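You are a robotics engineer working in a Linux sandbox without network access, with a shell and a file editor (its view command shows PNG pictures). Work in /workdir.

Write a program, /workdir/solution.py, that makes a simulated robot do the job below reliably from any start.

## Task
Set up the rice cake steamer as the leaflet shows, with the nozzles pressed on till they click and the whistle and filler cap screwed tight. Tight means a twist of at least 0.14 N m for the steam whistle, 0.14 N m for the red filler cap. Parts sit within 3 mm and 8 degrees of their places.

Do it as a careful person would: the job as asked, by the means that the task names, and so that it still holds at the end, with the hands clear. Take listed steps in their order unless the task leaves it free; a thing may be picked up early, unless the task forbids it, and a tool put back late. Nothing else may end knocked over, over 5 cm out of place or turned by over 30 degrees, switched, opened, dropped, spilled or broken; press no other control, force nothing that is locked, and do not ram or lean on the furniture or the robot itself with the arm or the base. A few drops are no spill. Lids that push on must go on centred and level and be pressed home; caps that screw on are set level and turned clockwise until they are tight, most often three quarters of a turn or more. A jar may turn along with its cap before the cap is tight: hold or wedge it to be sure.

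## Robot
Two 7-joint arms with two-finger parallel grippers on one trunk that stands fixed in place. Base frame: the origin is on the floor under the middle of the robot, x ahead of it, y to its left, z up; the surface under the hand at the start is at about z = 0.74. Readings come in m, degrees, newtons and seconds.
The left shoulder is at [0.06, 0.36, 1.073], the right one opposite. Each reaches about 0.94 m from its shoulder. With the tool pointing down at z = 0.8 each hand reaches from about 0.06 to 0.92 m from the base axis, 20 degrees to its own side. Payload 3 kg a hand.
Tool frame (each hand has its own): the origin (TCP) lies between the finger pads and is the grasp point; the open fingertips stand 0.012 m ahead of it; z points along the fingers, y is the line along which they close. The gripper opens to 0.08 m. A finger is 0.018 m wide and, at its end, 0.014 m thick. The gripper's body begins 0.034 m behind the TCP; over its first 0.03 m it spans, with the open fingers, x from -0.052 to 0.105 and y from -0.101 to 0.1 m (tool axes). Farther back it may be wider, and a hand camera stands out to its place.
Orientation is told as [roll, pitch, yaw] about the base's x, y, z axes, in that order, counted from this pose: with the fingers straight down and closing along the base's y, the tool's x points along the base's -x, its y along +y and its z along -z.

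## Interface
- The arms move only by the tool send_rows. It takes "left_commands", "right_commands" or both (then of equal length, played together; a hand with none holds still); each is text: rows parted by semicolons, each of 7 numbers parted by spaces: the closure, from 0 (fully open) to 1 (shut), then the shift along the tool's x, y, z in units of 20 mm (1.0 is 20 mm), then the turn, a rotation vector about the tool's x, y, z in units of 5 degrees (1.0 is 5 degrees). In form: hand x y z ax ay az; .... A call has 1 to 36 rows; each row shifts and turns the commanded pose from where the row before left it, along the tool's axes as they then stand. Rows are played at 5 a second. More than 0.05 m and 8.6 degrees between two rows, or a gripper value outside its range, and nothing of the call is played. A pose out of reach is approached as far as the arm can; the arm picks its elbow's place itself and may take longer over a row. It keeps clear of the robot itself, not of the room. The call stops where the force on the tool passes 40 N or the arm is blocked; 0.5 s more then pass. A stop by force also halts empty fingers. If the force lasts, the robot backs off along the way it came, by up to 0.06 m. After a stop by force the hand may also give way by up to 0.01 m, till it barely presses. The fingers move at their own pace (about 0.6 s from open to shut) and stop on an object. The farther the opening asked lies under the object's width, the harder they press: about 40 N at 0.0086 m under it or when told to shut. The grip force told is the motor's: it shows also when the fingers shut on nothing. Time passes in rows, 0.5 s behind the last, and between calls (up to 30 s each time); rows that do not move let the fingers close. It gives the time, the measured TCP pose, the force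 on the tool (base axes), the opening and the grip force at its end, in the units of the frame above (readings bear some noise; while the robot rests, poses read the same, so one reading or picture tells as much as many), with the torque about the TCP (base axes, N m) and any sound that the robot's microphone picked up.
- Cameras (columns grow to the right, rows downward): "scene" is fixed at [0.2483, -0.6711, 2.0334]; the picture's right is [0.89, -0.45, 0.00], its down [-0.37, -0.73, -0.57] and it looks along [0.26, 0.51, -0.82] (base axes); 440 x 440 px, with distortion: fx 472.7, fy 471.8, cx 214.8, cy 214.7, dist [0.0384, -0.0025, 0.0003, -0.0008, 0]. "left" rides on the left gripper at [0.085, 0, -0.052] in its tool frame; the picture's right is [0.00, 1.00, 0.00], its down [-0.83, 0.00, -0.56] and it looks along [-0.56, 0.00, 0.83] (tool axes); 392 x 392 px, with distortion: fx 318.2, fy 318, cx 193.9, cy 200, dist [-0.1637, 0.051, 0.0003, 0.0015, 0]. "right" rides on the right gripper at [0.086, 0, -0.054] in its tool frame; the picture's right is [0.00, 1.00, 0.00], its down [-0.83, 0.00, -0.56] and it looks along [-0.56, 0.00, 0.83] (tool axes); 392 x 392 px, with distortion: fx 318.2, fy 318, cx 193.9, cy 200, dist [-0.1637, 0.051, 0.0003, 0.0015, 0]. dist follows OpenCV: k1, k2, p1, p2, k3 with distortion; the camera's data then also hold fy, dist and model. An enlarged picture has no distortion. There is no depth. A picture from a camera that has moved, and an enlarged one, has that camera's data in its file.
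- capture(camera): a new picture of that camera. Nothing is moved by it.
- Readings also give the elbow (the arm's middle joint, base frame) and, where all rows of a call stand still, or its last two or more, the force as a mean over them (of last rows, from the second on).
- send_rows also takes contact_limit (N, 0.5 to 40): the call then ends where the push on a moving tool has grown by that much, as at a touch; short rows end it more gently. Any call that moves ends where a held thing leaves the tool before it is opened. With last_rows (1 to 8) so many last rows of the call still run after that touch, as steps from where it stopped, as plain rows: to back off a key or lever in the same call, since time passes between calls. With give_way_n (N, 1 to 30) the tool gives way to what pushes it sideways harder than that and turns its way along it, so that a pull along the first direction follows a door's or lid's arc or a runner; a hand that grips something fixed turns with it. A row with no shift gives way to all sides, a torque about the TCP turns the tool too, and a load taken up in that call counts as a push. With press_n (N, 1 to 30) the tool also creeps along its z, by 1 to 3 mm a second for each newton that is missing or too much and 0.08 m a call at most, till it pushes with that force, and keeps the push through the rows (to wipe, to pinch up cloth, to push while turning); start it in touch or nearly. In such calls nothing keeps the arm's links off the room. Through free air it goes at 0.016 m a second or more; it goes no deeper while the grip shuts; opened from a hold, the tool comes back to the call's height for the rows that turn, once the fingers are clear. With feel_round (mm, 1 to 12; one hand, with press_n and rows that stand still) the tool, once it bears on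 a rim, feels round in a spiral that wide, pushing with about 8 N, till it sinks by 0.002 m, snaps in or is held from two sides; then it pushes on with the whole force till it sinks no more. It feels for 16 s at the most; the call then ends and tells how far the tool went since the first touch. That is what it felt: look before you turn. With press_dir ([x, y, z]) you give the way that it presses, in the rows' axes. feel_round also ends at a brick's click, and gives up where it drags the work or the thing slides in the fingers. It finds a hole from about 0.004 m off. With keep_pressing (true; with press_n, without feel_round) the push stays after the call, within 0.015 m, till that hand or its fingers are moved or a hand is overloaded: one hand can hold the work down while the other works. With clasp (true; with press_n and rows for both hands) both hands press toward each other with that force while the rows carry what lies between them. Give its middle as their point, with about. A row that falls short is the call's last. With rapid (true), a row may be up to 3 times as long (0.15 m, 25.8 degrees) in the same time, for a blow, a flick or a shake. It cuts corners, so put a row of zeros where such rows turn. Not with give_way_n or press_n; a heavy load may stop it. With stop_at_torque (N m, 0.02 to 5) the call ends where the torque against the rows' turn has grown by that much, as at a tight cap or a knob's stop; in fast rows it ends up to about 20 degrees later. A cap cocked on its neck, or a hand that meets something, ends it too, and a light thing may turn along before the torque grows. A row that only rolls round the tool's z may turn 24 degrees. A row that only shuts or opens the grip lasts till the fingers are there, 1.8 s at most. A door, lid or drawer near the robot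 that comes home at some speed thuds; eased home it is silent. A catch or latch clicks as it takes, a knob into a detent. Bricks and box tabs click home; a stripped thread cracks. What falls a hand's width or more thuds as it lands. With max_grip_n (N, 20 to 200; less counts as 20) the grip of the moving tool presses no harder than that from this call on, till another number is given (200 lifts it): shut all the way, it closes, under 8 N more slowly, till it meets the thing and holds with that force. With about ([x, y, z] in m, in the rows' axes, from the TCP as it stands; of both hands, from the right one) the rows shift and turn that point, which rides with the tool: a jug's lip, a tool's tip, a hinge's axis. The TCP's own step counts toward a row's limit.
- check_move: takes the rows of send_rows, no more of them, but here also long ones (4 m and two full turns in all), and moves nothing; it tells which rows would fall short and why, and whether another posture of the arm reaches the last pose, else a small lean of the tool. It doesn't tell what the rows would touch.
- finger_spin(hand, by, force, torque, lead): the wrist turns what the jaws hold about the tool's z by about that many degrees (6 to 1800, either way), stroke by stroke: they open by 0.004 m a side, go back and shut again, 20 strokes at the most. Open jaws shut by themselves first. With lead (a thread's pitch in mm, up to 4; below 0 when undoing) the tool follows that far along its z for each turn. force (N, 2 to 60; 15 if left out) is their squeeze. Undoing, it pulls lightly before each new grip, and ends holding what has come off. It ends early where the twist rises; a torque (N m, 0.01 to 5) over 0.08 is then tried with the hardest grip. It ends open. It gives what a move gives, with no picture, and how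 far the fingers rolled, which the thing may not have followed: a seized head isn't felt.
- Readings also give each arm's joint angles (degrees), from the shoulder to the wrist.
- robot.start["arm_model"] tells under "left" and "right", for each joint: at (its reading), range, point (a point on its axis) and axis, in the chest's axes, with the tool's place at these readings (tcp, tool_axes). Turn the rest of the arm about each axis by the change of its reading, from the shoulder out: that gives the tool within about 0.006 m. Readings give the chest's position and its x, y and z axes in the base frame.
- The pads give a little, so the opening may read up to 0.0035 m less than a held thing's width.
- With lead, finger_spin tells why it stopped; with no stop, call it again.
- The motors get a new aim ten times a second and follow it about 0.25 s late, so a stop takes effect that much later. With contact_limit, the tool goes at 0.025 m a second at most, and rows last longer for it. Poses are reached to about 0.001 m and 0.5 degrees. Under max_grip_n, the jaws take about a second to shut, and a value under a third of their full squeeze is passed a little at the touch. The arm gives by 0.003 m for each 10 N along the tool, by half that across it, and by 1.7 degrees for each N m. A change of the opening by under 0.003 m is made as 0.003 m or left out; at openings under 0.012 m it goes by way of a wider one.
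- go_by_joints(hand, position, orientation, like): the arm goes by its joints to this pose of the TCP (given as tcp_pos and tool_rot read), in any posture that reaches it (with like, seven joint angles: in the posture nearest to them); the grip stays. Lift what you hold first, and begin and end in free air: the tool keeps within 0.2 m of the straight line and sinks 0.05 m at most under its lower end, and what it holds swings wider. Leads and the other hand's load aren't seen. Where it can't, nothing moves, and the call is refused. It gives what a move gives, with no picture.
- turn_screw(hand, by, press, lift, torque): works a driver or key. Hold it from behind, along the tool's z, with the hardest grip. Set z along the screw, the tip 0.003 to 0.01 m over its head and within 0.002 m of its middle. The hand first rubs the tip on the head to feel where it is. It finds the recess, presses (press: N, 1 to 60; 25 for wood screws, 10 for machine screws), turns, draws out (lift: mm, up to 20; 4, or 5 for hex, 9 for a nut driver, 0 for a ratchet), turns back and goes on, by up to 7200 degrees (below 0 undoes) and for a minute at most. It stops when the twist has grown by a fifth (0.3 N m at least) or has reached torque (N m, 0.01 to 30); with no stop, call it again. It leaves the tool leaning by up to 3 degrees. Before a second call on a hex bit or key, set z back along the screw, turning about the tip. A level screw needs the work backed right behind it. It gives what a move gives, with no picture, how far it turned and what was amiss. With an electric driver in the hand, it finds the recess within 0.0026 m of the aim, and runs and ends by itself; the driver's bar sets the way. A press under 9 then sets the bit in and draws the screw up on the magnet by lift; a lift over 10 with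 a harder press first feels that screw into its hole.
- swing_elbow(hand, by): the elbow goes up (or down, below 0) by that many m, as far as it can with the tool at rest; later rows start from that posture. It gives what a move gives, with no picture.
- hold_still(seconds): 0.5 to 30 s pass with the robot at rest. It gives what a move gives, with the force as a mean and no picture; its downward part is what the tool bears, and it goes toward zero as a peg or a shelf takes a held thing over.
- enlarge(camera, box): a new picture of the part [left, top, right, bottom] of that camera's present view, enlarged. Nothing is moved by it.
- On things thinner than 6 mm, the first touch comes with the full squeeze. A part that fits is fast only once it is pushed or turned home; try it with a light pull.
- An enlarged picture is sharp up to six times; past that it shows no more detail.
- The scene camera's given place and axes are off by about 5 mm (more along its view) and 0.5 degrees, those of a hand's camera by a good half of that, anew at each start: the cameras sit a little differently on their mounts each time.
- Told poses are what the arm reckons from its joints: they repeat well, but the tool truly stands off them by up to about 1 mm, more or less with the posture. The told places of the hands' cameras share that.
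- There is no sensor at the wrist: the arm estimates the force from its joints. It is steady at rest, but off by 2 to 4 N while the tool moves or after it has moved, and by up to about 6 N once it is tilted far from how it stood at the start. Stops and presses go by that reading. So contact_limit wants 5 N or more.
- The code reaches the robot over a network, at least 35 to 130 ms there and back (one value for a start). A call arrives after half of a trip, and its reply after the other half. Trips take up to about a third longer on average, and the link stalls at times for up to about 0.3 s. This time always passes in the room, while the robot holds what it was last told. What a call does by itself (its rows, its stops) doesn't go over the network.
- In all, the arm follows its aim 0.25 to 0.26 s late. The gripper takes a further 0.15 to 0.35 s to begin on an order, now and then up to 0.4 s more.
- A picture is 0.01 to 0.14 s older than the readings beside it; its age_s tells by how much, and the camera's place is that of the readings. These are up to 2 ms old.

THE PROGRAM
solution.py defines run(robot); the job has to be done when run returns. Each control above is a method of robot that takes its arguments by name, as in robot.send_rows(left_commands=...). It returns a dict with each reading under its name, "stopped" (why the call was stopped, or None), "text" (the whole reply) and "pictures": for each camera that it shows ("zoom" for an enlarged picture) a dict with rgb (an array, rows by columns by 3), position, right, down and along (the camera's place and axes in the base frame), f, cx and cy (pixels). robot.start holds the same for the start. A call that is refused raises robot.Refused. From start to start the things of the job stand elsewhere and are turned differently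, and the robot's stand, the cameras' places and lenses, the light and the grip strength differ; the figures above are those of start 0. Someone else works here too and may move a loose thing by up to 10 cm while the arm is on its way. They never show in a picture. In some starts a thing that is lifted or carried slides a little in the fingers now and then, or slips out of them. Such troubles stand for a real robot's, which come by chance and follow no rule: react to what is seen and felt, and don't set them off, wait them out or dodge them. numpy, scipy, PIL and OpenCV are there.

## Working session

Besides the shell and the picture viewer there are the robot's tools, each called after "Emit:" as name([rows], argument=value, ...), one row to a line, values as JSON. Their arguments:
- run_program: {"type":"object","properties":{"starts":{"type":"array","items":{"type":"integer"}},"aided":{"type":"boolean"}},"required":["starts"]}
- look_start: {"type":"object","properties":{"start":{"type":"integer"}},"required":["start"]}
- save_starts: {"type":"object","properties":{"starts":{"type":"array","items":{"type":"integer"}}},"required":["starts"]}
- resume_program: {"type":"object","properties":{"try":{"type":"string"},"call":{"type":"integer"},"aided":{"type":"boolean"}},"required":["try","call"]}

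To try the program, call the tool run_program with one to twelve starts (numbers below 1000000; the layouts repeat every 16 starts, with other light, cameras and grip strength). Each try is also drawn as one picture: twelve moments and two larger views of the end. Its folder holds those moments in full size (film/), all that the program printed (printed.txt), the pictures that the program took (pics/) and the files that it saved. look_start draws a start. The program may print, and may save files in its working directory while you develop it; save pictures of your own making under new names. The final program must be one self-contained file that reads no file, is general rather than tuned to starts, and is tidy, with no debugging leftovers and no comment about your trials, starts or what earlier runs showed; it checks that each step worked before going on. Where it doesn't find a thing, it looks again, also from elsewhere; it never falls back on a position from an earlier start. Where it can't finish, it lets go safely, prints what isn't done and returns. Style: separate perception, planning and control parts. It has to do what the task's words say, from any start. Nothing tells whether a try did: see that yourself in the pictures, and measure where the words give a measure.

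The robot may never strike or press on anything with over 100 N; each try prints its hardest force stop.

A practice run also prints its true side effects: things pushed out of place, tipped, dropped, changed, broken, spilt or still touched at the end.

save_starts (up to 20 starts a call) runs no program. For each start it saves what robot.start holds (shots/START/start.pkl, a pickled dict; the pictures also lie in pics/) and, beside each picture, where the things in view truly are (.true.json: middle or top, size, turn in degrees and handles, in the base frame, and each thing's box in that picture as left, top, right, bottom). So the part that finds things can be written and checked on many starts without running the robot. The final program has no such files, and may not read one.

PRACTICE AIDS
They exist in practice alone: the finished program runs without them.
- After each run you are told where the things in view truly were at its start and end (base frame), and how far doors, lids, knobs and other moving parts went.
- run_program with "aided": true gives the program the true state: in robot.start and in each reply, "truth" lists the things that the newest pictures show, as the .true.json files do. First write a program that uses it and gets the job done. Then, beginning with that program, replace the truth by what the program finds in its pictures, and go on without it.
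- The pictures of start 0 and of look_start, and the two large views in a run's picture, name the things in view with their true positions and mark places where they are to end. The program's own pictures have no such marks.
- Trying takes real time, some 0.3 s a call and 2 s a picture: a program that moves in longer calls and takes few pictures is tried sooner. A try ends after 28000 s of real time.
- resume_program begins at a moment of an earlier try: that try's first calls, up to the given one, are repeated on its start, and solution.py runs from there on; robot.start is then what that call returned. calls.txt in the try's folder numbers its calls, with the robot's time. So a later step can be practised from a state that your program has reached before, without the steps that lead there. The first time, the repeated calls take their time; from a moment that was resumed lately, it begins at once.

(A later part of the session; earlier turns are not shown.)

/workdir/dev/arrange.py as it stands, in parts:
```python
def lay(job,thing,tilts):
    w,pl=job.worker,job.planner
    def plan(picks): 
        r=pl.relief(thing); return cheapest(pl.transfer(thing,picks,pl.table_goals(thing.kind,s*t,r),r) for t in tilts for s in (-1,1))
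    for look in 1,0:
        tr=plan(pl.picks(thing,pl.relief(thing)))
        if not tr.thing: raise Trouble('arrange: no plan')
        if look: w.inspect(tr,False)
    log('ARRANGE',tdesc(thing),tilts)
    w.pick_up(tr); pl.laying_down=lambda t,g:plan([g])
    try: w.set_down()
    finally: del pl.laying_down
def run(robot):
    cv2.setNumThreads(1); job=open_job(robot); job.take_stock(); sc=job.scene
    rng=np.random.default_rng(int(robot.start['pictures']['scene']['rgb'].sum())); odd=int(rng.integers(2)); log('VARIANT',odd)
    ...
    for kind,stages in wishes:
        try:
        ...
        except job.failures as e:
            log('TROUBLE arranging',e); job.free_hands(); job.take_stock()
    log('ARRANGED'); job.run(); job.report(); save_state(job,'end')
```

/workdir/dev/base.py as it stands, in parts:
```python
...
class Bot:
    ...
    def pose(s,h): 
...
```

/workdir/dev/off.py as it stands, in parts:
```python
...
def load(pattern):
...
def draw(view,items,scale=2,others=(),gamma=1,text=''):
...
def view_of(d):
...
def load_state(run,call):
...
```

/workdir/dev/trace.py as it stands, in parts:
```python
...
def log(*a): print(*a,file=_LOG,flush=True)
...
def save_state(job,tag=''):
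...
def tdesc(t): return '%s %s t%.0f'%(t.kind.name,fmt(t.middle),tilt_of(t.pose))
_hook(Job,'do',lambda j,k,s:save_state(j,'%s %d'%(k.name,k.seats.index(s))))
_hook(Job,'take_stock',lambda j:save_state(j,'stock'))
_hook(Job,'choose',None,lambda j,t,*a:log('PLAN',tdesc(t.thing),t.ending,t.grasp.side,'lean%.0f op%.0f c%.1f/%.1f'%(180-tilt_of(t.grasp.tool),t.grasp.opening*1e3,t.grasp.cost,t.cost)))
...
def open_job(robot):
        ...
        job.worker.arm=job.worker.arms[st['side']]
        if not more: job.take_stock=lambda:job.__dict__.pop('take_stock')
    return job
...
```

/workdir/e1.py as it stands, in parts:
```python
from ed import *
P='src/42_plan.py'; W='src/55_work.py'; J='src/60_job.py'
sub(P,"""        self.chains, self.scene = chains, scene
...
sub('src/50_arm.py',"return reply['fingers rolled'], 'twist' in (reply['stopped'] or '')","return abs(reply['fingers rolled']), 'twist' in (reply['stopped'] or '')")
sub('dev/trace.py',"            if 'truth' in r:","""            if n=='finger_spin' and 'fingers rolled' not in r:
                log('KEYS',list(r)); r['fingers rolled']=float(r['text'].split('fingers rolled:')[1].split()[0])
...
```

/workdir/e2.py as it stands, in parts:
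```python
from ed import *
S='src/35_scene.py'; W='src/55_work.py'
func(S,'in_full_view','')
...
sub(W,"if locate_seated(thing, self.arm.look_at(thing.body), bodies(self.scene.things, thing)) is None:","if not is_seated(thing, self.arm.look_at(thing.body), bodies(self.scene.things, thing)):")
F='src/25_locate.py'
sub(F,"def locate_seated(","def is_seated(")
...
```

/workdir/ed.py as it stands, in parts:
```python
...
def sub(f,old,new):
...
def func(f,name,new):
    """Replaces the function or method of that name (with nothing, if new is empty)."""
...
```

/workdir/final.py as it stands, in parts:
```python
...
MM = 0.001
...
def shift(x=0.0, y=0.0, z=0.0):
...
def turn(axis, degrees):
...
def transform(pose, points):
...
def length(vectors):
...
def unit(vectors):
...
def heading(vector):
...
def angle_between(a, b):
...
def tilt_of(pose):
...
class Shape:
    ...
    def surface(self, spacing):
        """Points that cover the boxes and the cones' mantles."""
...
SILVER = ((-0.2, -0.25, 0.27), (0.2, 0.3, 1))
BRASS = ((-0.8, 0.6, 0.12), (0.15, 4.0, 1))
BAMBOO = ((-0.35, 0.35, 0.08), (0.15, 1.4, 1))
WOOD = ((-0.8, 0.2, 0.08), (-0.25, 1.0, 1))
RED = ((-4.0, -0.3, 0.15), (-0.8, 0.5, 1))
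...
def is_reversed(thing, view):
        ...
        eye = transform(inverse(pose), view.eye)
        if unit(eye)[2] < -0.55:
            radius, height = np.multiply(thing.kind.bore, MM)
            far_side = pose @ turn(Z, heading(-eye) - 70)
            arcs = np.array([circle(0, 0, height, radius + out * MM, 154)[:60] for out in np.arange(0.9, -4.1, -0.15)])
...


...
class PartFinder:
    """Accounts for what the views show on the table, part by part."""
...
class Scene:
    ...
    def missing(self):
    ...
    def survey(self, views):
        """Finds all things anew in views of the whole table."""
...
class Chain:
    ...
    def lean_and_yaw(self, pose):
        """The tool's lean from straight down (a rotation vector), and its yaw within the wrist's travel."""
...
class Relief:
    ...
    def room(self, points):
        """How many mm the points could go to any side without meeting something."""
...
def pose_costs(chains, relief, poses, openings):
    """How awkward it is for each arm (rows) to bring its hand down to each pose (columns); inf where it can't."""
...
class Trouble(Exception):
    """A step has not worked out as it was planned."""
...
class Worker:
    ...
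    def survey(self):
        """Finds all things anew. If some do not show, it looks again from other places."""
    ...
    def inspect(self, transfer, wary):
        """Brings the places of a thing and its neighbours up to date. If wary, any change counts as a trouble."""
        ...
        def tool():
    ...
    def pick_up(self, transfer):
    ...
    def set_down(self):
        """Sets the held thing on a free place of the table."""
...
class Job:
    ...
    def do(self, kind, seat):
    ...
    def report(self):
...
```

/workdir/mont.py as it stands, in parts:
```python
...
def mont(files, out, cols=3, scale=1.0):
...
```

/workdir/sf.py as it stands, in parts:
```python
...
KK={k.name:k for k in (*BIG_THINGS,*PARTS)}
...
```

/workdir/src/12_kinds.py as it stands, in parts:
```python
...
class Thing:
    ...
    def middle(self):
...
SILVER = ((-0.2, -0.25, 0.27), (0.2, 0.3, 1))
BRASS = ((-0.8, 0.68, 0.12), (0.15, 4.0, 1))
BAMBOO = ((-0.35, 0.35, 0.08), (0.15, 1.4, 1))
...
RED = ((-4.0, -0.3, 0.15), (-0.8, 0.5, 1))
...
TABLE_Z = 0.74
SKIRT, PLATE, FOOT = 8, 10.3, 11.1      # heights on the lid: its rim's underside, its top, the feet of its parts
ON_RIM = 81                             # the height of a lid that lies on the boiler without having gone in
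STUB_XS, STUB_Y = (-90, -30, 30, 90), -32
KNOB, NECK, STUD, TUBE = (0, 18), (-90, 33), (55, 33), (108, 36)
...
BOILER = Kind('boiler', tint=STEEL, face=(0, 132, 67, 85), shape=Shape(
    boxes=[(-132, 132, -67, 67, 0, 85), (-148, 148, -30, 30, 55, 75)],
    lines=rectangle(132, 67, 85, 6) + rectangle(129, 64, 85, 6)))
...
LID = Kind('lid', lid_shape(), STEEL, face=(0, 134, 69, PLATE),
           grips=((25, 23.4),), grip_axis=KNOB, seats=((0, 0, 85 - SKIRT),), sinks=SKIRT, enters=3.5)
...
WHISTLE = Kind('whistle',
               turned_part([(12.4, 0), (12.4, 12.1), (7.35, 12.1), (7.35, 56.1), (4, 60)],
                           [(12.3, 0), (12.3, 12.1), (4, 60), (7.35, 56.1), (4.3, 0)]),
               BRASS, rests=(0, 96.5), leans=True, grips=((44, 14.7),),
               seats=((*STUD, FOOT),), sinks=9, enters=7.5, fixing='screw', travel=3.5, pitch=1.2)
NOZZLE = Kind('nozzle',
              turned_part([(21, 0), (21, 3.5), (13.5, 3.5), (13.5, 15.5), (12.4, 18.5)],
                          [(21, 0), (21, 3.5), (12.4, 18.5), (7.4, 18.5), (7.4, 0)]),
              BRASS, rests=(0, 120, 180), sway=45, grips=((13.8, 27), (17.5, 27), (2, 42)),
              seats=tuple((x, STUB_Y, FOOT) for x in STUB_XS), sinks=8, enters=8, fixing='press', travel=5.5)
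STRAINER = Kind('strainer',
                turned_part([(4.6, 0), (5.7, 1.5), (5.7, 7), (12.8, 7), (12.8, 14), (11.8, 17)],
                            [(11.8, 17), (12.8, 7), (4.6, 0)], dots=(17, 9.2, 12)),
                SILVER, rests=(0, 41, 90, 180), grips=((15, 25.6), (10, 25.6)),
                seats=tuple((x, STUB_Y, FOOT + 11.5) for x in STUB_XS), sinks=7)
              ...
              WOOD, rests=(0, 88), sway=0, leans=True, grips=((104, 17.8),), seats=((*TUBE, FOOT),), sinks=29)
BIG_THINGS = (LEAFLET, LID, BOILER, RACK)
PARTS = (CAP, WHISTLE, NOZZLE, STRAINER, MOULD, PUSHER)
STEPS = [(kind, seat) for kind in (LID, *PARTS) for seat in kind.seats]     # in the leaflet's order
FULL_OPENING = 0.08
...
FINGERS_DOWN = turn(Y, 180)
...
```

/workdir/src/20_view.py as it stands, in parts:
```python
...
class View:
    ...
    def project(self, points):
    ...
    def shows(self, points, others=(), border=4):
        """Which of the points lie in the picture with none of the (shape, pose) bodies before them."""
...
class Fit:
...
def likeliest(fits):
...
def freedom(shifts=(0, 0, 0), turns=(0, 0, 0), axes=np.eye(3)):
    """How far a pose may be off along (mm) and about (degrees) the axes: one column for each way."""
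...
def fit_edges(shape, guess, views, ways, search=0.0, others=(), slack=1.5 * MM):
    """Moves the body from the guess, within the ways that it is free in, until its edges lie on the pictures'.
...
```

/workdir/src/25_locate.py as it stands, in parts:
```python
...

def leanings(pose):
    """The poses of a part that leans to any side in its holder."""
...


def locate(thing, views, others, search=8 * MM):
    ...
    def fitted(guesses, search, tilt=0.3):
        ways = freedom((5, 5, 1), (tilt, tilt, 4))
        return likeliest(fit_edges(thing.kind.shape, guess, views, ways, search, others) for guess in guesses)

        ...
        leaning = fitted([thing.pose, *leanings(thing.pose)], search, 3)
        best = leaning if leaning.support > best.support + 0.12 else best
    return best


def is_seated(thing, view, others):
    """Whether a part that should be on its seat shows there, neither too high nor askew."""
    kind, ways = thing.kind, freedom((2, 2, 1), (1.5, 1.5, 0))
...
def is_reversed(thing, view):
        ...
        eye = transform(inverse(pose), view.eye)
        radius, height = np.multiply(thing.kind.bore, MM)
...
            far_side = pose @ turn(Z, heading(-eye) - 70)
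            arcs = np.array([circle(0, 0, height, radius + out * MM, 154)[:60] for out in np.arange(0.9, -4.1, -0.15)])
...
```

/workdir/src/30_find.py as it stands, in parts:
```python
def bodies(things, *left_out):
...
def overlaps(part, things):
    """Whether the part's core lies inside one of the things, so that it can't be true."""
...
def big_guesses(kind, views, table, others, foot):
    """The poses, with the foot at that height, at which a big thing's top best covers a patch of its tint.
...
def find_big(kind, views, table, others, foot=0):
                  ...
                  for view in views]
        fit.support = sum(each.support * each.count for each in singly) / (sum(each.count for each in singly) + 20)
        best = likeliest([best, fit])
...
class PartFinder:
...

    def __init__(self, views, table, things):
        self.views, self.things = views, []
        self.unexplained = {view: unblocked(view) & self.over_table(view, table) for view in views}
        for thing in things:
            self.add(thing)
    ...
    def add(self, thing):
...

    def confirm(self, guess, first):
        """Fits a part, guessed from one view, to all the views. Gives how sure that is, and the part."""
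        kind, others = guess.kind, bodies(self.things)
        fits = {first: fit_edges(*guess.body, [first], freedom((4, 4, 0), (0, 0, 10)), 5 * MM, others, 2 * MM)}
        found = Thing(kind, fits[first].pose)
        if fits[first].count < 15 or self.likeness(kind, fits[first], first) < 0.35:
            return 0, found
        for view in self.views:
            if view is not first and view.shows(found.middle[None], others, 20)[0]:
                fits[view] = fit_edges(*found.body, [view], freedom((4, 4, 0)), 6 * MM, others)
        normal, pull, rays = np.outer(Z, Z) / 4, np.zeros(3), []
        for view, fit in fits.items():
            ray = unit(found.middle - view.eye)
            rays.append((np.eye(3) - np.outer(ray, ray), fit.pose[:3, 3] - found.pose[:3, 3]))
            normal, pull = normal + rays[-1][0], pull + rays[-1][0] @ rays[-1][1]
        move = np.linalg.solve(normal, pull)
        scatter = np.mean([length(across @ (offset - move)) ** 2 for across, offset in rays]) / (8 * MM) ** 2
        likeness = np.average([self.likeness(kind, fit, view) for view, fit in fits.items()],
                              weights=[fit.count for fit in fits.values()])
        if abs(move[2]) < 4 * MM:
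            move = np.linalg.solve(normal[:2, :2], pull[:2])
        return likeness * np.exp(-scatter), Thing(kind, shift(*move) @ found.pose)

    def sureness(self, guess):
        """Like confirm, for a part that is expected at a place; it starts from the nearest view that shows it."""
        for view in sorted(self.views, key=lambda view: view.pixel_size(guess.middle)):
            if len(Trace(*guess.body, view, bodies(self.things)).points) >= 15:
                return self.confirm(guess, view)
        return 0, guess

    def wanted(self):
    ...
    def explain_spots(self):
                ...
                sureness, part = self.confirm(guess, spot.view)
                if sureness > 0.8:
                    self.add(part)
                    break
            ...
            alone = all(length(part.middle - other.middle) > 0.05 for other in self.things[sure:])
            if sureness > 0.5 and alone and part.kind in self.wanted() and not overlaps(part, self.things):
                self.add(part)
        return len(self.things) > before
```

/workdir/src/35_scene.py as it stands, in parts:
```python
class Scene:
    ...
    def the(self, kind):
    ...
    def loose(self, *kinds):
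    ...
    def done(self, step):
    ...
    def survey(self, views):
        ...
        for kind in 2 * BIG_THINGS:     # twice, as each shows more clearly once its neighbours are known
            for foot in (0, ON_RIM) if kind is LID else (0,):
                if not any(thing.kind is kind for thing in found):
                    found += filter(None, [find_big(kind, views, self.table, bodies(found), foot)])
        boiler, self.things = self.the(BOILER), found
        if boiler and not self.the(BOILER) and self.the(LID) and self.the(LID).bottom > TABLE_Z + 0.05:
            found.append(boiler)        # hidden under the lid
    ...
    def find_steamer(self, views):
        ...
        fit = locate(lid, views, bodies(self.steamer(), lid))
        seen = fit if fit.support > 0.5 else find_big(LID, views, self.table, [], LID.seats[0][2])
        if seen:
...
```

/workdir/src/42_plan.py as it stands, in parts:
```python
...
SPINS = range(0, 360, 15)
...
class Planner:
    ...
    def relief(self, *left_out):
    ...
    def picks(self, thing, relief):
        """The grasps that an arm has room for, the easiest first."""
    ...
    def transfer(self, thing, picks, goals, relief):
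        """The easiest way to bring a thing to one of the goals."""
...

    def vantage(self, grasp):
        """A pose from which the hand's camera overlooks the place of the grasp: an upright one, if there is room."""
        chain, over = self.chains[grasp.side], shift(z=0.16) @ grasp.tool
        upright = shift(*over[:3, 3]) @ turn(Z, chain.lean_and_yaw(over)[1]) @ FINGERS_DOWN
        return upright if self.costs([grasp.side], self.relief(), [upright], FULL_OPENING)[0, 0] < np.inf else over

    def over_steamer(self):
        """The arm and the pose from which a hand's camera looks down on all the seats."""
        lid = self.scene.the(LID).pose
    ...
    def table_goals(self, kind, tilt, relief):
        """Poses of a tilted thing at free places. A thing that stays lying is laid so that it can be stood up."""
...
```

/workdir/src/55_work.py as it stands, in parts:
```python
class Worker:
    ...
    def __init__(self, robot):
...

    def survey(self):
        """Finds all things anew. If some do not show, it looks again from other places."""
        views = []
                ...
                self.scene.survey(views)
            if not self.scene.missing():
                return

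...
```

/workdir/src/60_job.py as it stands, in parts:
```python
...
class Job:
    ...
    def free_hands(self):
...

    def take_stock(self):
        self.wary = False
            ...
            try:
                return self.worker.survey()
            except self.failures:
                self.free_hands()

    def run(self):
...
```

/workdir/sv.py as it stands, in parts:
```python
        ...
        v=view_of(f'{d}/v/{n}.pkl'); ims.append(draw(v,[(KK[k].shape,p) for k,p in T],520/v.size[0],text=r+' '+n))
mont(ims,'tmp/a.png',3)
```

```bash
cd /workdir && python3 - <<'E'
from ed import *
sub('src/12_kinds.py',"WOOD = ((-0.8, 0.2, 0.08), (-0.25, 1.0, 1))","WOOD = ((-0.8, 0.2, 0.08), (-0.19, 0.95, 1))")
sub('src/12_kinds.py',"BRASS = ((-0.8, 0.6, 0.12)","BRASS = ((-0.8, 0.68, 0.12)")
sub('src/25_locate.py',"""        if unit(eye)[2] < -0.55:
            radius, height = np.multiply(thing.kind.bore, MM)
""","""        radius, height = np.multiply(thing.kind.bore, MM)
        if 0.55 < -unit(eye)[2] <= (0.93 if height else 1):     # a sunken edge shows only from aside
""")
E
cat > tsurv.py <<'E'
"""tsurv.py part parts [pattern]: repeats the recorded surveys and lists what comes out differently"""
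from sf import *
import re
CONF=[]
_c=PartFinder.confirm
def confirm2(self,guess,v):
    r=_c(self,guess,v); CONF.append(r); return r
PartFinder.confirm=confirm2
def surveys(pattern):
    for d in sorted(glob.glob('runs/'+pattern)):
        call=None
        for l in open(d+'/log.txt'):
            if m:=re.match(r'STATE (\d+) stock',l): call=int(m[1])
            if (m:=re.match(r'SURVEY (\d+) (\d+)',l)) and call is not None:
                yield d,call,int(m[1]),int(m[2]); call=None
def td(t): return '%s %s t%.0f'%(t.kind.name[:6],np.int32(t.middle*1e3),tilt_of(t.pose))
def redo(d,call,a,b):
    pl,sc=load_state(d[5:8]+'_'+d.split('start')[1],call); V=[view_of(f'{d}/v/{n}.pkl') for n in range(a,b+1)]; CONF.clear(); sc.survey(V); return sc,V
def same(t,o): return t.kind is o.kind and length(t.middle-o.middle)<.005 and angle_between(t.pose[:3,2],o.pose[:3,2])<12
if __name__=='__main__':
  for d,call,a,b in list(surveys(sys.argv[3] if len(sys.argv)>3 else '01[789]*'))[int(sys.argv[1])::int(sys.argv[2])]:
    t0=time.process_time(); sc,V=redo(d,call,a,b); old=[Thing(KK[k],p) for k,p in pickle.load(open(f'{d}/v/survey_{a}.pkl','rb'))]
    sure=lambda t:max([s for s,p in CONF if p is t],default=1)
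    new=['%s s%.2f'%(td(t),sure(t)) for t in sc.things if not any(same(t,o) for o in old)]; lost=[td(o) for o in old if not any(same(t,o) for t in sc.things)]
    low=['%s s%.2f'%(td(t),sure(t)) for t in sc.things if sure(t)<.7]
    print('DIFF' if new or lost or sc.missing() else 'LOW' if low else 'same',d[5:],call,a,'%.0fs'%(time.process_time()-t0),'+',new,'-',lost,'missing',[k.name for k in sc.missing()],'low',low,flush=True)
E
export OMP_NUM_THREADS=1 OPENBLAS_NUM_THREADS=1; python3 tsurv.py 0 2 > tmp/o1 2>&1 & python3 tsurv.py 1 2 > tmp/o2 2>&1; wait; cat tmp/o1 tmp/o2 | grep -c ^same; cat tmp/o1 tmp/o2 | grep -v ^same | sort | cut -c1-260
```

```text
40
DIFF 017_start33 441 69 4s + ['strain [ 869 -134  748] t0 s0.90'] - ['strain [740  60 847] t0'] missing [] low []
DIFF 017_start33 742 135 4s + ['strain [529 -10 748] t0 s0.86'] - ['strain [678 230 847] t0'] missing [] low []
DIFF 017_start37 423 82 4s + ['strain [745 107 748] t0 s0.92'] - ['strain [619 289 848] t0'] missing [] low []
DIFF 017_start43 0 1 10s + ['leafle [958  76 885] t0 s1.00', 'boiler [667 194 782] t0 s1.00'] - ['boiler [648 194 782] t0'] missing [] low ['whistl [649  34 750] t96 s0.68']
DIFF 017_start43 116 19 9s + ['leafle [958  76 885] t0 s1.00', 'boiler [667 194 782] t0 s1.00'] - ['boiler [649 194 782] t0'] missing [] low ['whistl [649  34 750] t96 s0.68']
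DIFF 017_start43 171 28 10s + ['leafle [958  76 885] t0 s1.00', 'boiler [668 194 782] t0 s1.00'] - ['boiler [649 195 782] t0'] missing [] low ['whistl [649  35 750] t96 s0.59']
DIFF 017_start43 226 37 10s + ['leafle [958  76 885] t0 s1.00', 'boiler [667 194 782] t0 s1.00'] - ['boiler [649 194 782] t0'] missing [] low []
DIFF 017_start43 281 46 10s + ['leafle [958  76 885] t0 s1.00', 'boiler [667 194 782] t0 s1.00'] - ['boiler [649 195 782] t0'] missing [] low ['whistl [649  34 750] t96 s0.67']
DIFF 017_start43 336 55 10s + ['leafle [958  76 885] t0 s1.00', 'boiler [668 194 782] t0 s1.00'] - ['boiler [649 195 782] t0'] missing [] low []
DIFF 017_start43 61 10 10s + ['leafle [958  76 885] t0 s1.00', 'boiler [667 194 782] t0 s1.00'] - ['boiler [649 194 782] t0'] missing [] low ['whistl [649  34 750] t96 s0.69']
DIFF 017_start47 0 1 10s + ['leafle [926  94 885] t0 s1.00', 'lid [679 564 761] t1 s1.00'] - ['leafle [932  96 885] t0', 'lid [949 -47 763] t1'] missing [] low []
DIFF 017_start47 1033 209 4s + ['leafle [926  95 885] t0 s1.00'] - [] missing [] low []
DIFF 017_start47 1101 224 4s + ['leafle [926  95 885] t0 s1.00'] - ['leafle [931  96 885] t0'] missing [] low []
DIFF 017_start47 320 49 5s + ['leafle [926  94 885] t0 s1.00'] - ['leafle [933  96 885] t0'] missing [] low []
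DIFF 017_start47 55 9 11s + ['leafle [926  95 885] t0 s1.00'] - ['leafle [930  96 885] t0'] missing [] low ['whistl [712 -43 750] t96 s0.67']
DIFF 017_start47 755 147 4s + ['leafle [926  95 885] t0 s1.00'] - [] missing [] low []
DIFF 017_start47 823 162 4s + ['leafle [926  94 885] t0 s1.00'] - ['leafle [931  96 885] t0'] missing [] low []
DIFF 017_start47 894 178 4s + ['leafle [926  95 885] t0 s1.00'] - ['leafle [932  96 885] t0'] missing [] low []
DIFF 017_start47 965 194 4s + ['leafle [926  94 885] t0 s1.00'] - [] missing [] low []
DIFF 018_start36 0 1 8s + ['whistl [ 465 -193  750] t96 s0.63'] - ['whistl [ 465 -188  750] t96'] missing [] low ['whistl [ 465 -193  750] t96 s0.63']
DIFF 019_start34 173 29 9s + ['whistl [ 660 -145  750] t96 s0.61'] - ['whistl [ 638 -155  770] t0'] missing [] low ['whistl [ 660 -145  750] t96 s0.61']
DIFF 019_start36 99 19 9s + ['filler [348 163 757] t90 s0.84'] - ['filler [348 163 757] t90'] missing [] low ['whistl [ 465 -192  750] t96 s0.69']
DIFF 019_start45 101 19 8s + ['filler [ 380 -149  757] t90 s0.80'] - ['filler [ 381 -149  757] t90'] missing [] low ['whistl [ 854 -216  750] t96 s0.68']
DIFF 019_start45 183 34 9s + ['filler [ 381 -149  757] t90 s0.83'] - ['filler [ 380 -149  757] t90'] missing [] low ['whistl [ 854 -216  750] t96 s0.69']
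DIFF 019_start45 232 42 8s + ['filler [ 381 -149  757] t90 s0.83'] - ['filler [ 381 -149  757] t90'] missing [] low ['whistl [ 854 -216  750] t96 s0.68']
DIFF 019_start45 478 86 6s + ['whistl [ 855 -216  750] t96 s0.72'] - ['whistl [ 661 -432  750] t96'] missing [] low ['strain [370 195 752] t90 s0.56']
DIFF 019_start45 629 112 7s + ['whistl [ 855 -216  750] t96 s0.71'] - ['whistl [ 661 -414  750] t96'] missing [] low ['strain [371 197 752] t90 s0.64']
DIFF 019_start45 745 139 6s + ['rack [ 693 -322  752] t0 s1.00'] - ['rack [936 -70 752] t0'] missing [] low ['whistl [ 854 -216  750] t96 s0.69', 'strain [370 195 752] t90 s0.59']
LOW 017_start33 0 1 9s + [] - [] missing [] low ['whistl [ 576 -104  750] t96 s0.67']
LOW 017_start39 0 1 9s + [] - [] missing [] low ['whistl [495  79 750] t96 s0.55']
LOW 017_start39 219 30 6s + [] - [] missing [] low ['whistl [496  80 750] t96 s0.63']
LOW 017_start39 299 49 7s + [] - [] missing [] low ['whistl [497  81 750] t96 s0.64']
LOW 017_start44 0 1 9s + [] - [] missing [] low ['strain [ 725 -246  752] t90 s0.69', 'whistl [745 -41 750] t96 s0.56']
LOW 017_start44 115 19 8s + [] - [] missing [] low ['strain [ 725 -247  752] t90 s0.69', 'whistl [745 -42 750] t96 s0.57']
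LOW 017_start46 279 60 7s + [] - [] missing [] low ['whistl [793 170 750] t96 s0.65']
LOW 018_start35 0 1 8s + [] - [] missing [] low ['whistl [819  92 750] t96 s0.68']
LOW 018_start36 108 18 7s + [] - [] missing [] low ['whistl [ 465 -192  750] t96 s0.68']
LOW 018_start36 175 34 7s + [] - [] missing [] low ['whistl [ 465 -193  750] t96 s0.68']
LOW 018_start36 242 50 7s + [] - [] missing [] low ['whistl [ 465 -192  750] t96 s0.70']
LOW 018_start36 309 66 7s + [] - [] missing [] low ['whistl [ 465 -190  750] t96 s0.68']
LOW 018_start36 443 98 7s + [] - [] missing [] low ['whistl [ 465 -190  750] t96 s0.62']
LOW 018_start42 0 1 8s + [] - [] missing [] low ['whistl [ 880 -273  750] t96 s0.68']
LOW 018_start42 121 21 7s + [] - [] missing [] low ['whistl [ 882 -275  750] t96 s0.58']
LOW 018_start45 0 1 9s + [] - [] missing [] low ['whistl [ 854 -216  750] t96 s0.69']
LOW 018_start59 0 1 10s + [] - [] missing [] low ['whistl [650  36 750] t96 s0.69']
LOW 019_start34 0 1 9s + [] - [] missing [] low ['whistl [ 660 -146  750] t96 s0.64']
LOW 019_start34 124 21 9s + [] - [] missing [] low ['whistl [ 659 -146  750] t96 s0.63']
LOW 019_start34 244 42 9s + [] - [] missing [] low ['whistl [ 659 -145  750] t96 s0.63', 'strain [453 -97 752] t90 s0.58']
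LOW 019_start34 292 50 9s + [] - [] missing [] low ['whistl [ 660 -146  750] t96 s0.68', 'strain [453 -98 752] t90 s0.64']
LOW 019_start34 64 11 8s + [] - [] missing [] low ['whistl [ 659 -143  750] t96 s0.62']
LOW 019_start36 192 37 12s + [] - [] missing [] low ['whistl [ 465 -190  750] t96 s0.64']
LOW 019_start36 240 45 9s + [] - [] missing [] low ['whistl [ 465 -188  750] t96 s0.64']
LOW 019_start45 303 55 8s + [] - [] missing [] low ['strain [371 197 752] t90 s0.62']
LOW 019_start45 351 63 9s + [] - [] missing [] low ['whistl [ 855 -216  750] t96 s0.69', 'strain [372 198 752] t90 s0.57']
```

```bash
cd /workdir && cat > t29.py <<'E'
from tsurv import *
L=[]
_l=PartFinder.likeness
def lk(self,kind,fit,view):
    r=_l(self,kind,fit,view); L.append((len(CONF),kind,fit,view,r)); return r
PartFinder.likeness=lk
ims=[]
for d,call,a,K in (('017_start39',0,1,WHISTLE),('017_start44',0,1,WHISTLE),('018_start42',121,21,WHISTLE),('019_start45',351,63,STRAINER)):
    L.clear(); sc,V=redo('runs/'+d,call,a,a+7); t=[t for t in sc.things if t.kind is K and tilt_of(t.pose)>20][0]; i=[j for j,(s,p) in enumerate(CONF) if p is t][0]
    print(d,'%.2f'%CONF[i][0],'rivals',sorted({'%.2f %s t%.0f b%.0f'%(s,p.kind.name[:4],tilt_of(p.pose),heading(p.pose[:3,2])) for s,p in CONF if s>.3 and length(p.middle-t.middle)<.03})[::-1][:7])
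    for n,k,fit,v,r in [l for l in L if l[0]==i][1:]:
        c=np.int32(v.project(t.middle)); im=cv2.copyMakeBorder(draw(v,[(k.shape,fit.pose)],3),180,180,180,180,0)[c[1]*3:c[1]*3+360,c[0]*3:c[0]*3+360].copy()
        cv2.putText(im,'%s s%.2f l%.2f n%d'%(d[-2:],fit.support,r,fit.count),(3,14),0,.5,(255,255,255)); ims.append(im)
mont(ims,'tmp/a.png',4)
E
python3 t29.py
```

```text
017_start39 0.55 rivals ['0.55 whis t96 b122', '0.53 whis t96 b120', '0.46 whis t96 b121', '0.46 whis t96 b120', '0.40 whis t96 b-63', '0.40 whis t0 b0', '0.37 whis t96 b-57']
017_start44 0.56 rivals ['0.56 whis t96 b77', '0.49 whis t96 b75', '0.48 whis t96 b74', '0.45 whis t96 b-87', '0.43 whis t96 b-90', '0.41 whis t96 b81', '0.41 whis t96 b-91']
018_start42 0.58 rivals ['0.58 whis t96 b46', '0.49 whis t96 b-121', '0.45 whis t96 b-116', '0.40 whis t96 b47', '0.30 whis t0 b0']
019_start45 0.57 rivals ['0.57 stra t90 b-31', '0.44 stra t90 b-150', '0.39 stra t180 b-0', '0.38 stra t90 b-5']
```

View /workdir/tmp/a.png

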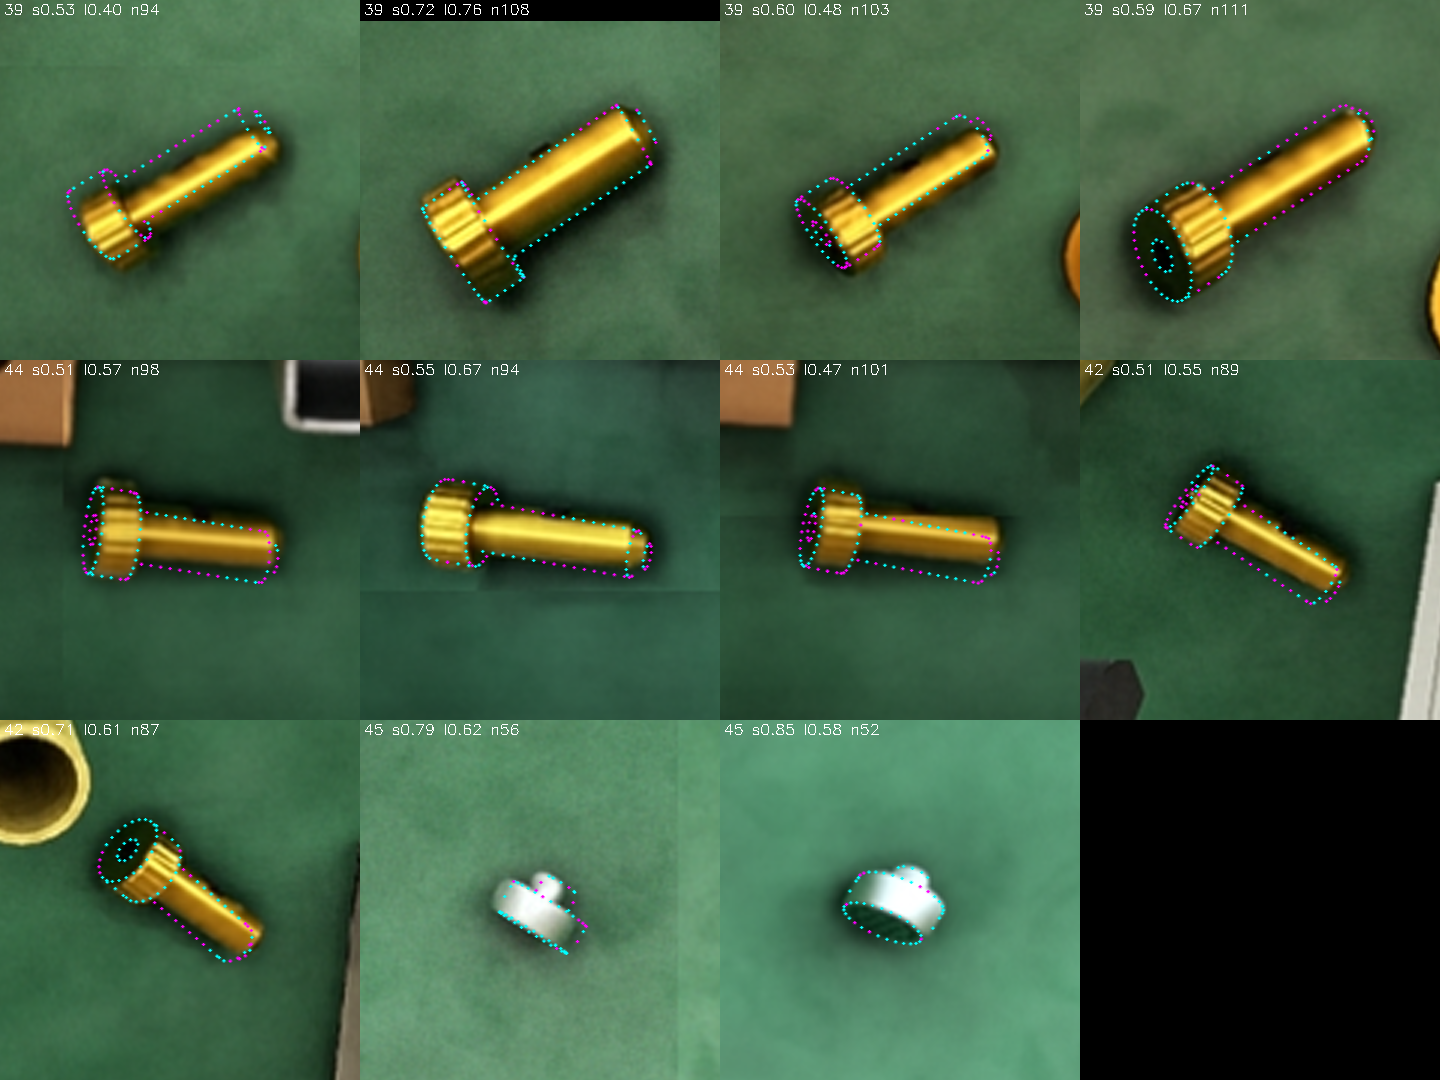

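```bash
cd /workdir && python3 - <<'E'
from ed import *
func('src/30_find.py','confirm','''
    def confirm(self, guess, first):
        """Fits a part, guessed from one view, to all the views. Gives how sure that is, and the part."""
        def fitted(pose, view, spin=0):
            """The fit that looks most like the part, as a shiny one shows edges that are none."""
            tries = [fit_edges(kind.shape, pose, [view], freedom((4, 4, 0), (0, 0, spin)), search * MM, others, slack * MM)
                     for search, slack in ((6, 2), (0, 2), (0, 0.7))]
            return max(tries, key=lambda fit: self.likeness(kind, fit, view))

        kind, others = guess.kind, bodies(self.things)
        fits = {first: fitted(guess.pose, first, 10)}
        found = Thing(kind, fits[first].pose)
        if fits[first].count < 15 or self.likeness(kind, fits[first], first) < 0.35:
            return 0, found
        for view in self.views:
            if view is not first and view.shows(found.middle[None], others, 20)[0]:
                fits[view] = fitted(found.pose, view)
        normal, pull, rays = np.outer(Z, Z) / 4, np.zeros(3), []
        for view, fit in fits.items():
            ray = unit(found.middle - view.eye)
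            rays.append((np.eye(3) - np.outer(ray, ray), fit.pose[:3, 3] - found.pose[:3, 3]))
            normal, pull = normal + rays[-1][0], pull + rays[-1][0] @ rays[-1][1]
        move = np.linalg.solve(normal, pull)
        scatter = np.mean([length(across @ (offset - move)) ** 2 for across, offset in rays]) / (8 * MM) ** 2
        likeness = np.average([self.likeness(kind, fit, view) for view, fit in fits.items()],
                              weights=[fit.count for fit in fits.values()])
        if abs(move[2]) < 4 * MM:
            move = np.linalg.solve(normal[:2, :2], pull[:2])
        return likeness * np.exp(-scatter), Thing(kind, shift(*move) @ found.pose)
''')
sub('src/30_find.py',"if sureness > 0.8:\n                    self.add(part)","if sureness > 0.8 and not overlaps(part, self.things):\n                    self.add(part)")
sub('src/30_find.py',"/ (sum(each.count for each in singly) + 20)","/ max(sum(each.count for each in singly), 200)")
sub('src/30_find.py',"""    def __init__(self, views, table, things):
        self.views, self.things = views, []
""","""    def __init__(self, views, table, things):
        self.views, self.things = views, []
        self.least_sureness = 0.6 - 0.0125 * len(views)     # the more views, the less a part can hide elsewhere
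""")
sub('src/30_find.py',"""            if sureness > 0.5 and alone and part.kind in self.wanted() and not overlaps(part, self.things):
                self.add(part)""","""            possible = part.kind in self.wanted() and not overlaps(part, self.things)
            if sureness > self.least_sureness and alone and possible:
                self.add(part)""")
sub('src/55_work.py','''    def survey(self):
        """Finds all things anew. If some do not show, it looks again from other places."""''','''    def survey(self, thorough):
        """Finds all things anew. If thorough, or if some do not show, it looks again from other places."""''')
sub('src/55_work.py',"            if not self.scene.missing():\n","            if not (thorough or self.scene.missing()):\n")
sub('src/60_job.py',"def take_stock(self):","def take_stock(self, thorough=False):")
sub('src/60_job.py',"self.worker.survey()","self.worker.survey(thorough)")
sub('src/60_job.py',"""                self.free_hands()
                self.take_stock()""","""                self.free_hands()
                self.take_stock(thorough=len(self.troubles[step]) % 2 == 0)""")
sub('dev/trace.py',"lambda j:save_state(j,'stock')","lambda j,**k:save_state(j,'stock')")
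sub('dev/trace.py',"job.take_stock=lambda:job","job.take_stock=lambda **k:job")
E
export OMP_NUM_THREADS=1 OPENBLAS_NUM_THREADS=1; python3 tsurv.py 0 2 > tmp/o1 2>&1 & timeout 560 python3 tsurv.py 1 2 > tmp/o2 2>&1; wait; cat tmp/o1 tmp/o2 | grep -c ^same; cat tmp/o1 tmp/o2 | grep -v "^same\|^LOW\|017_start4[37]" | sort | cut -c1-200; cat tmp/o1 tmp/o2 | grep -o "[a-z]* \[[-0-9 ]*\] t[0-9]* s0\.[0-6][0-9]" | awk '{print $1,$NF}' | sort | tr '\n' ' '
```

```text
53
DIFF 017_start33 441 69 6s + ['strain [ 869 -134  748] t0 s0.91'] - ['strain [740  60 847] t0'] missing [] low []
DIFF 017_start33 742 135 5s + ['strain [529 -10 748] t0 s0.87'] - ['strain [678 230 847] t0'] missing [] low []
DIFF 017_start37 423 82 5s + ['strain [745 107 748] t0 s0.92'] - ['strain [619 289 848] t0'] missing [] low []
DIFF 018_start40 0 1 10s + ['leafle [964 159 885] t0 s1.00'] - ['leafle [956 157 885] t0'] missing [] low []
DIFF 018_start40 115 18 9s + ['leafle [965 160 885] t0 s1.00'] - ['leafle [956 158 885] t0'] missing [] low []
DIFF 019_start34 173 29 10s + ['whistl [ 659 -144  750] t96 s0.72'] - ['whistl [ 638 -155  770] t0'] missing [] low []
DIFF 019_start36 99 19 10s + ['filler [348 163 757] t90 s0.84'] - ['filler [348 163 757] t90'] missing [] low []
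DIFF 019_start45 101 19 9s + ['filler [ 380 -149  757] t90 s0.81'] - ['filler [ 381 -149  757] t90'] missing [] low []
DIFF 019_start45 183 34 9s + ['filler [ 381 -149  757] t90 s0.83'] - ['filler [ 380 -149  757] t90'] missing [] low ['whistl [ 855 -216  750] t96 s0.70']
DIFF 019_start45 232 42 9s + ['filler [ 381 -149  757] t90 s0.83'] - ['filler [ 381 -149  757] t90'] missing [] low []
DIFF 019_start45 478 86 8s + ['whistl [ 855 -216  750] t96 s0.72'] - ['whistl [ 661 -432  750] t96'] missing [] low ['strain [371 196 752] t90 s0.63']
DIFF 019_start45 629 112 8s + ['whistl [ 855 -216  750] t96 s0.72'] - ['whistl [ 661 -414  750] t96'] missing [] low ['strain [371 197 752] t90 s0.66']
DIFF 019_start45 745 139 7s + ['rack [ 693 -322  752] t0 s1.00'] - ['rack [936 -70 752] t0'] missing [] low ['strain [371 196 752] t90 s0.63']
strain s0.63 strain s0.63 strain s0.64 strain s0.64 strain s0.66 strain s0.66 strain s0.66 strain s0.69 whistl s0.65 whistl s0.67 whistl s0.67 whistl s0.68 whistl s0.68 whistl s0.69 whistl s0.69 
```

```bash
cd /workdir && python3 - <<'E'
from ed import *
func('src/42_plan.py','vantage','''
    def vantage(self, grasp):
        """A pose from which the hand's camera overlooks the place of the grasp: a high, upright one if that can be."""
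        upright = shift(*grasp.tool[:3, 3]) @ turn(Z, self.chains[grasp.side].lean_and_yaw(grasp.tool)[1]) @ FINGERS_DOWN
        poses = [shift(z=height) @ pose for height in (0.16, 0.11, 0.06) for pose in (upright, grasp.tool)]
        costs = pose_costs([self.chains[grasp.side]], self.relief(), poses, FULL_OPENING)[0]
        return next((pose for pose, cost in zip(poses, costs) if cost < np.inf), poses[-1])
''')
func('src/25_locate.py','leanings','''
def leanings(pose, lean=5):
    """The poses of a part that leans to any side, in a holder or on something."""
    return [pose @ shift(z=12 * MM) @ turn(Z, side) @ turn(Y, lean) @ shift(z=-12 * MM) for side in range(0, 360, 45)]
''')
sub('src/25_locate.py',"""        best = leaning if leaning.support > best.support + 0.12 else best
    return best
""","""        best = leaning if leaning.support > best.support + 0.12 else best
    if best.support < 0.62 and thing.kind in PARTS:
        propped = fitted(leanings(best.pose, 12) + leanings(best.pose, 26), search, 5)
        best = propped if propped.support > max(best.support + 0.15, 0.65) else best
    return best
""")
sub('src/25_locate.py',"ways = freedom((5, 5, 1), (tilt, tilt, 4))","ways = freedom((5, 5, max(tilt - 2, 1)), (tilt, tilt, 4))")
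func('src/30_find.py','find_big','''
def find_big(kind, views, table, others, rests=(np.eye(4),)):
    """A big thing that has the height over the table and the tilt of one of the rests, or None."""
    best, sway = Fit(None), 3 if kind is LID else 0
    guesses = (guess @ shift(z=-rest[2, 3]) @ rest
               for rest in rests for guess in big_guesses(kind, views, table, others, TABLE_Z + rest[2, 3]))
    for tried, (guess, search) in enumerate((guess, search) for guess in guesses for search in (14 * MM, 0)):
        fit = fit_edges(kind.shape, guess, views, freedom((9, 9, 0), (0, 0, 3)), search, others, 4 * MM)
        for slack in (8, 5, 3) if tilt_of(guess) > 1 else (3,):
            fit = fit_edges(kind.shape, fit.pose, views, freedom((3, 3, 3), (sway, sway, 1)), 0, others, slack * MM)
        singly = [fit_edges(kind.shape, fit.pose, [view], freedom((2, 2, 1), (0, 0, 0.3)), 0, others, 3 * MM)
                  for view in views]
        fit.support = sum(each.support * each.count for each in singly) / max(sum(each.count for each in singly), 200)
        best = likeliest([best, fit])
        if best.support > (0.85 if tried < 11 else 0.75):
            break
    return Thing(kind, best.pose) if best.support > 0.55 else None
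''')
sub('src/35_scene.py',"""            for foot in (0, ON_RIM) if kind is LID else (0,):
                if not any(thing.kind is kind for thing in found):
                    found += filter(None, [find_big(kind, views, self.table, bodies(found), foot)])
""","""            if not any(thing.kind is kind for thing in found):
                rests = LID_RESTS if kind is LID else [np.eye(4)]
                found += filter(None, [find_big(kind, views, self.table, bodies(found), rests)])
""")
sub('src/30_find.py',"others, rests=(np.eye(4),)):","others, rests):")
sub('src/35_scene.py',"[], LID.seats[0][2])","[], [shift(z=LID.seats[0][2] * MM)])")
sub('src/12_kinds.py',"ON_RIM = 81                             # the height of a lid that lies on the boiler without having gone in\n","")
sub('src/12_kinds.py',"BIG_THINGS = (","""# A loose lid lies on the table or on the boiler's rim, or is propped up at an end or a side.
LID_RESTS = [np.eye(4), shift(z=81 * MM)] + [
    shift(z=half * MM * np.sin(np.radians(tilt))) @ turn(axis, sign * tilt)
    for axis, half, tilt in ((Y, 128, 6), (X, 63, 12), (Y, 128, 22), (Y, 128, 32), (X, 63, 45)) for sign in (-1, 1)]
BIG_THINGS = (""")
E
cat > dev/arrange2.py <<'E'
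def lay(job,thing,goals_of,low=.01):
    w,pl=job.worker,job.planner
    def plan(picks):
        r=pl.relief(thing,*IGN); return pl.transfer(thing,picks,goals_of(r),r)
    for look in 1,0:
        tr=plan(pl.picks(thing,pl.relief(thing)))
        if not tr.thing: raise Trouble('arrange: no plan')
        if look: w.inspect(tr,False)
    log('ARRANGE',tdesc(thing),'->',tdesc(Thing(thing.kind,tr.goals[0])))
    w.pick_up(tr); pl.laying_down=lambda t,g:plan([g])
    try: w.set_down()
    finally: del pl.laying_down
IGN=[]
def run(robot):
    cv2.setNumThreads(1); job=open_job(robot); job.take_stock(); sc=job.scene; pl=job.planner
    B=sc.the(BOILER).pose; v=int(round(B[0,3]*1e3+2)//5); v={107:0,117:1,104:2,124:3}.get(v,v%4); log('VARIANT',v,B[0,3])
    def tilted(kind,*tilts): return lambda r:[g for t in tilts for s in (-1,1) for g in pl.table_goals(kind,s*t,r)]
    def roomy(goals,*out):
        r=pl.relief(sc.the(LID),*out); good=[g for g in goals if r.room(transform(g,LID.shape.surface(.006))+.002*Z)>1]; return lambda r:good
    def nearest(kind,lying=False): return min(sc.loose(kind),key=lambda t:length(t.middle[:2]-(.5,.1))+(lying!=(tilt_of(t.pose)>20))+(t.bottom>.76))
    def on_boiler(): return roomy([B@turn(Z,a)@shift((132 if a%180==0 else 67)*MM+.01*k,0,.085)@turn(Y,24)@shift(.078) for a in (0,90,180,270) for k in (0,)],sc.the(BOILER))
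    def on_nozzle(off): return roomy([n.pose@turn(Z,a)@shift(*off,.012) for n in sc.loose(NOZZLE) for a in range(0,360,30) if tilt_of(n.pose)<5],*sc.loose(NOZZLE))
    def on_lid(x,y,z): return lambda r:[sc.the(LID).pose@shift(x*MM,y*MM,z*MM)@turn(Z,a) for a in SPINS]
    def attempt(f):
        try: f()
        except job.failures as e: log('TROUBLE arranging',e); job.free_hands()
    def upto(n):
        for s in STEPS[:n]:
            if not sc.done(s): attempt(lambda:job.do(*s))
    attempt(lambda:lay(job,nearest(NOZZLE),tilted(NOZZLE,84,92)))
    if v%2==0: attempt(lambda:lay(job,nearest(STRAINER),tilted(STRAINER,82,90)))
    job.take_stock()
    if v%2==0: attempt(lambda:lay(job,nearest(STRAINER,True),tilted(STRAINER,140,150)))
    else: attempt(lambda:lay(job,nearest(NOZZLE,True),tilted(NOZZLE,165,175)))
    attempt(lambda:lay(job,sc.the(LID),on_boiler() if v%2==0 else on_nozzle((.08,0) if v==1 else (0,.04))))
    job.take_stock()
    if sc.the(LID) and sc.the(BOILER): upto(1)
    if sc.mounted:
        job.take_stock(); attempt(lambda:lay(job,nearest(NOZZLE),on_lid(30-17,-32,19))); attempt(lambda:lay(job,nearest(STRAINER),on_lid(-42,-32,14)))
    log('ARRANGED'); job.run(); job.report(); save_state(job,'end')
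E
export OMP_NUM_THREADS=1 OPENBLAS_NUM_THREADS=1; python3 tsurv.py 0 4 '01[78]*' > tmp/o1 2>&1 & timeout 560 python3 tsurv.py 1 4 '01[78]*' > tmp/o2 2>&1; wait; cat tmp/o1 tmp/o2 | awk '{print $5}' | tr '\n' ' '; cat tmp/o1 tmp/o2 | grep -v "^same\|^LOW\|017_start4[37]" | sort | cut -c1-200; python3 build.py trace arrange2 && python3 -c "import solution"
```

```text
10s 5s 11s 12s 13s 11s 10s 10s 5s 4s 7s 7s 8s 8s 4s 4s 7s 14s 9s 7s 13s 13s 10s 10s 11s 4s 9s 8s 4s 11s 7s 4s 4s 9s DIFF 017_start33 742 135 5s + ['strain [529 -10 748] t0 s0.87'] - ['strain [678 230 847] t0'] missing [] low []
DIFF 018_start40 115 18 8s + ['leafle [965 160 885] t0 s1.00'] - ['leafle [956 158 885] t0'] missing [] low []
2243 lines
```

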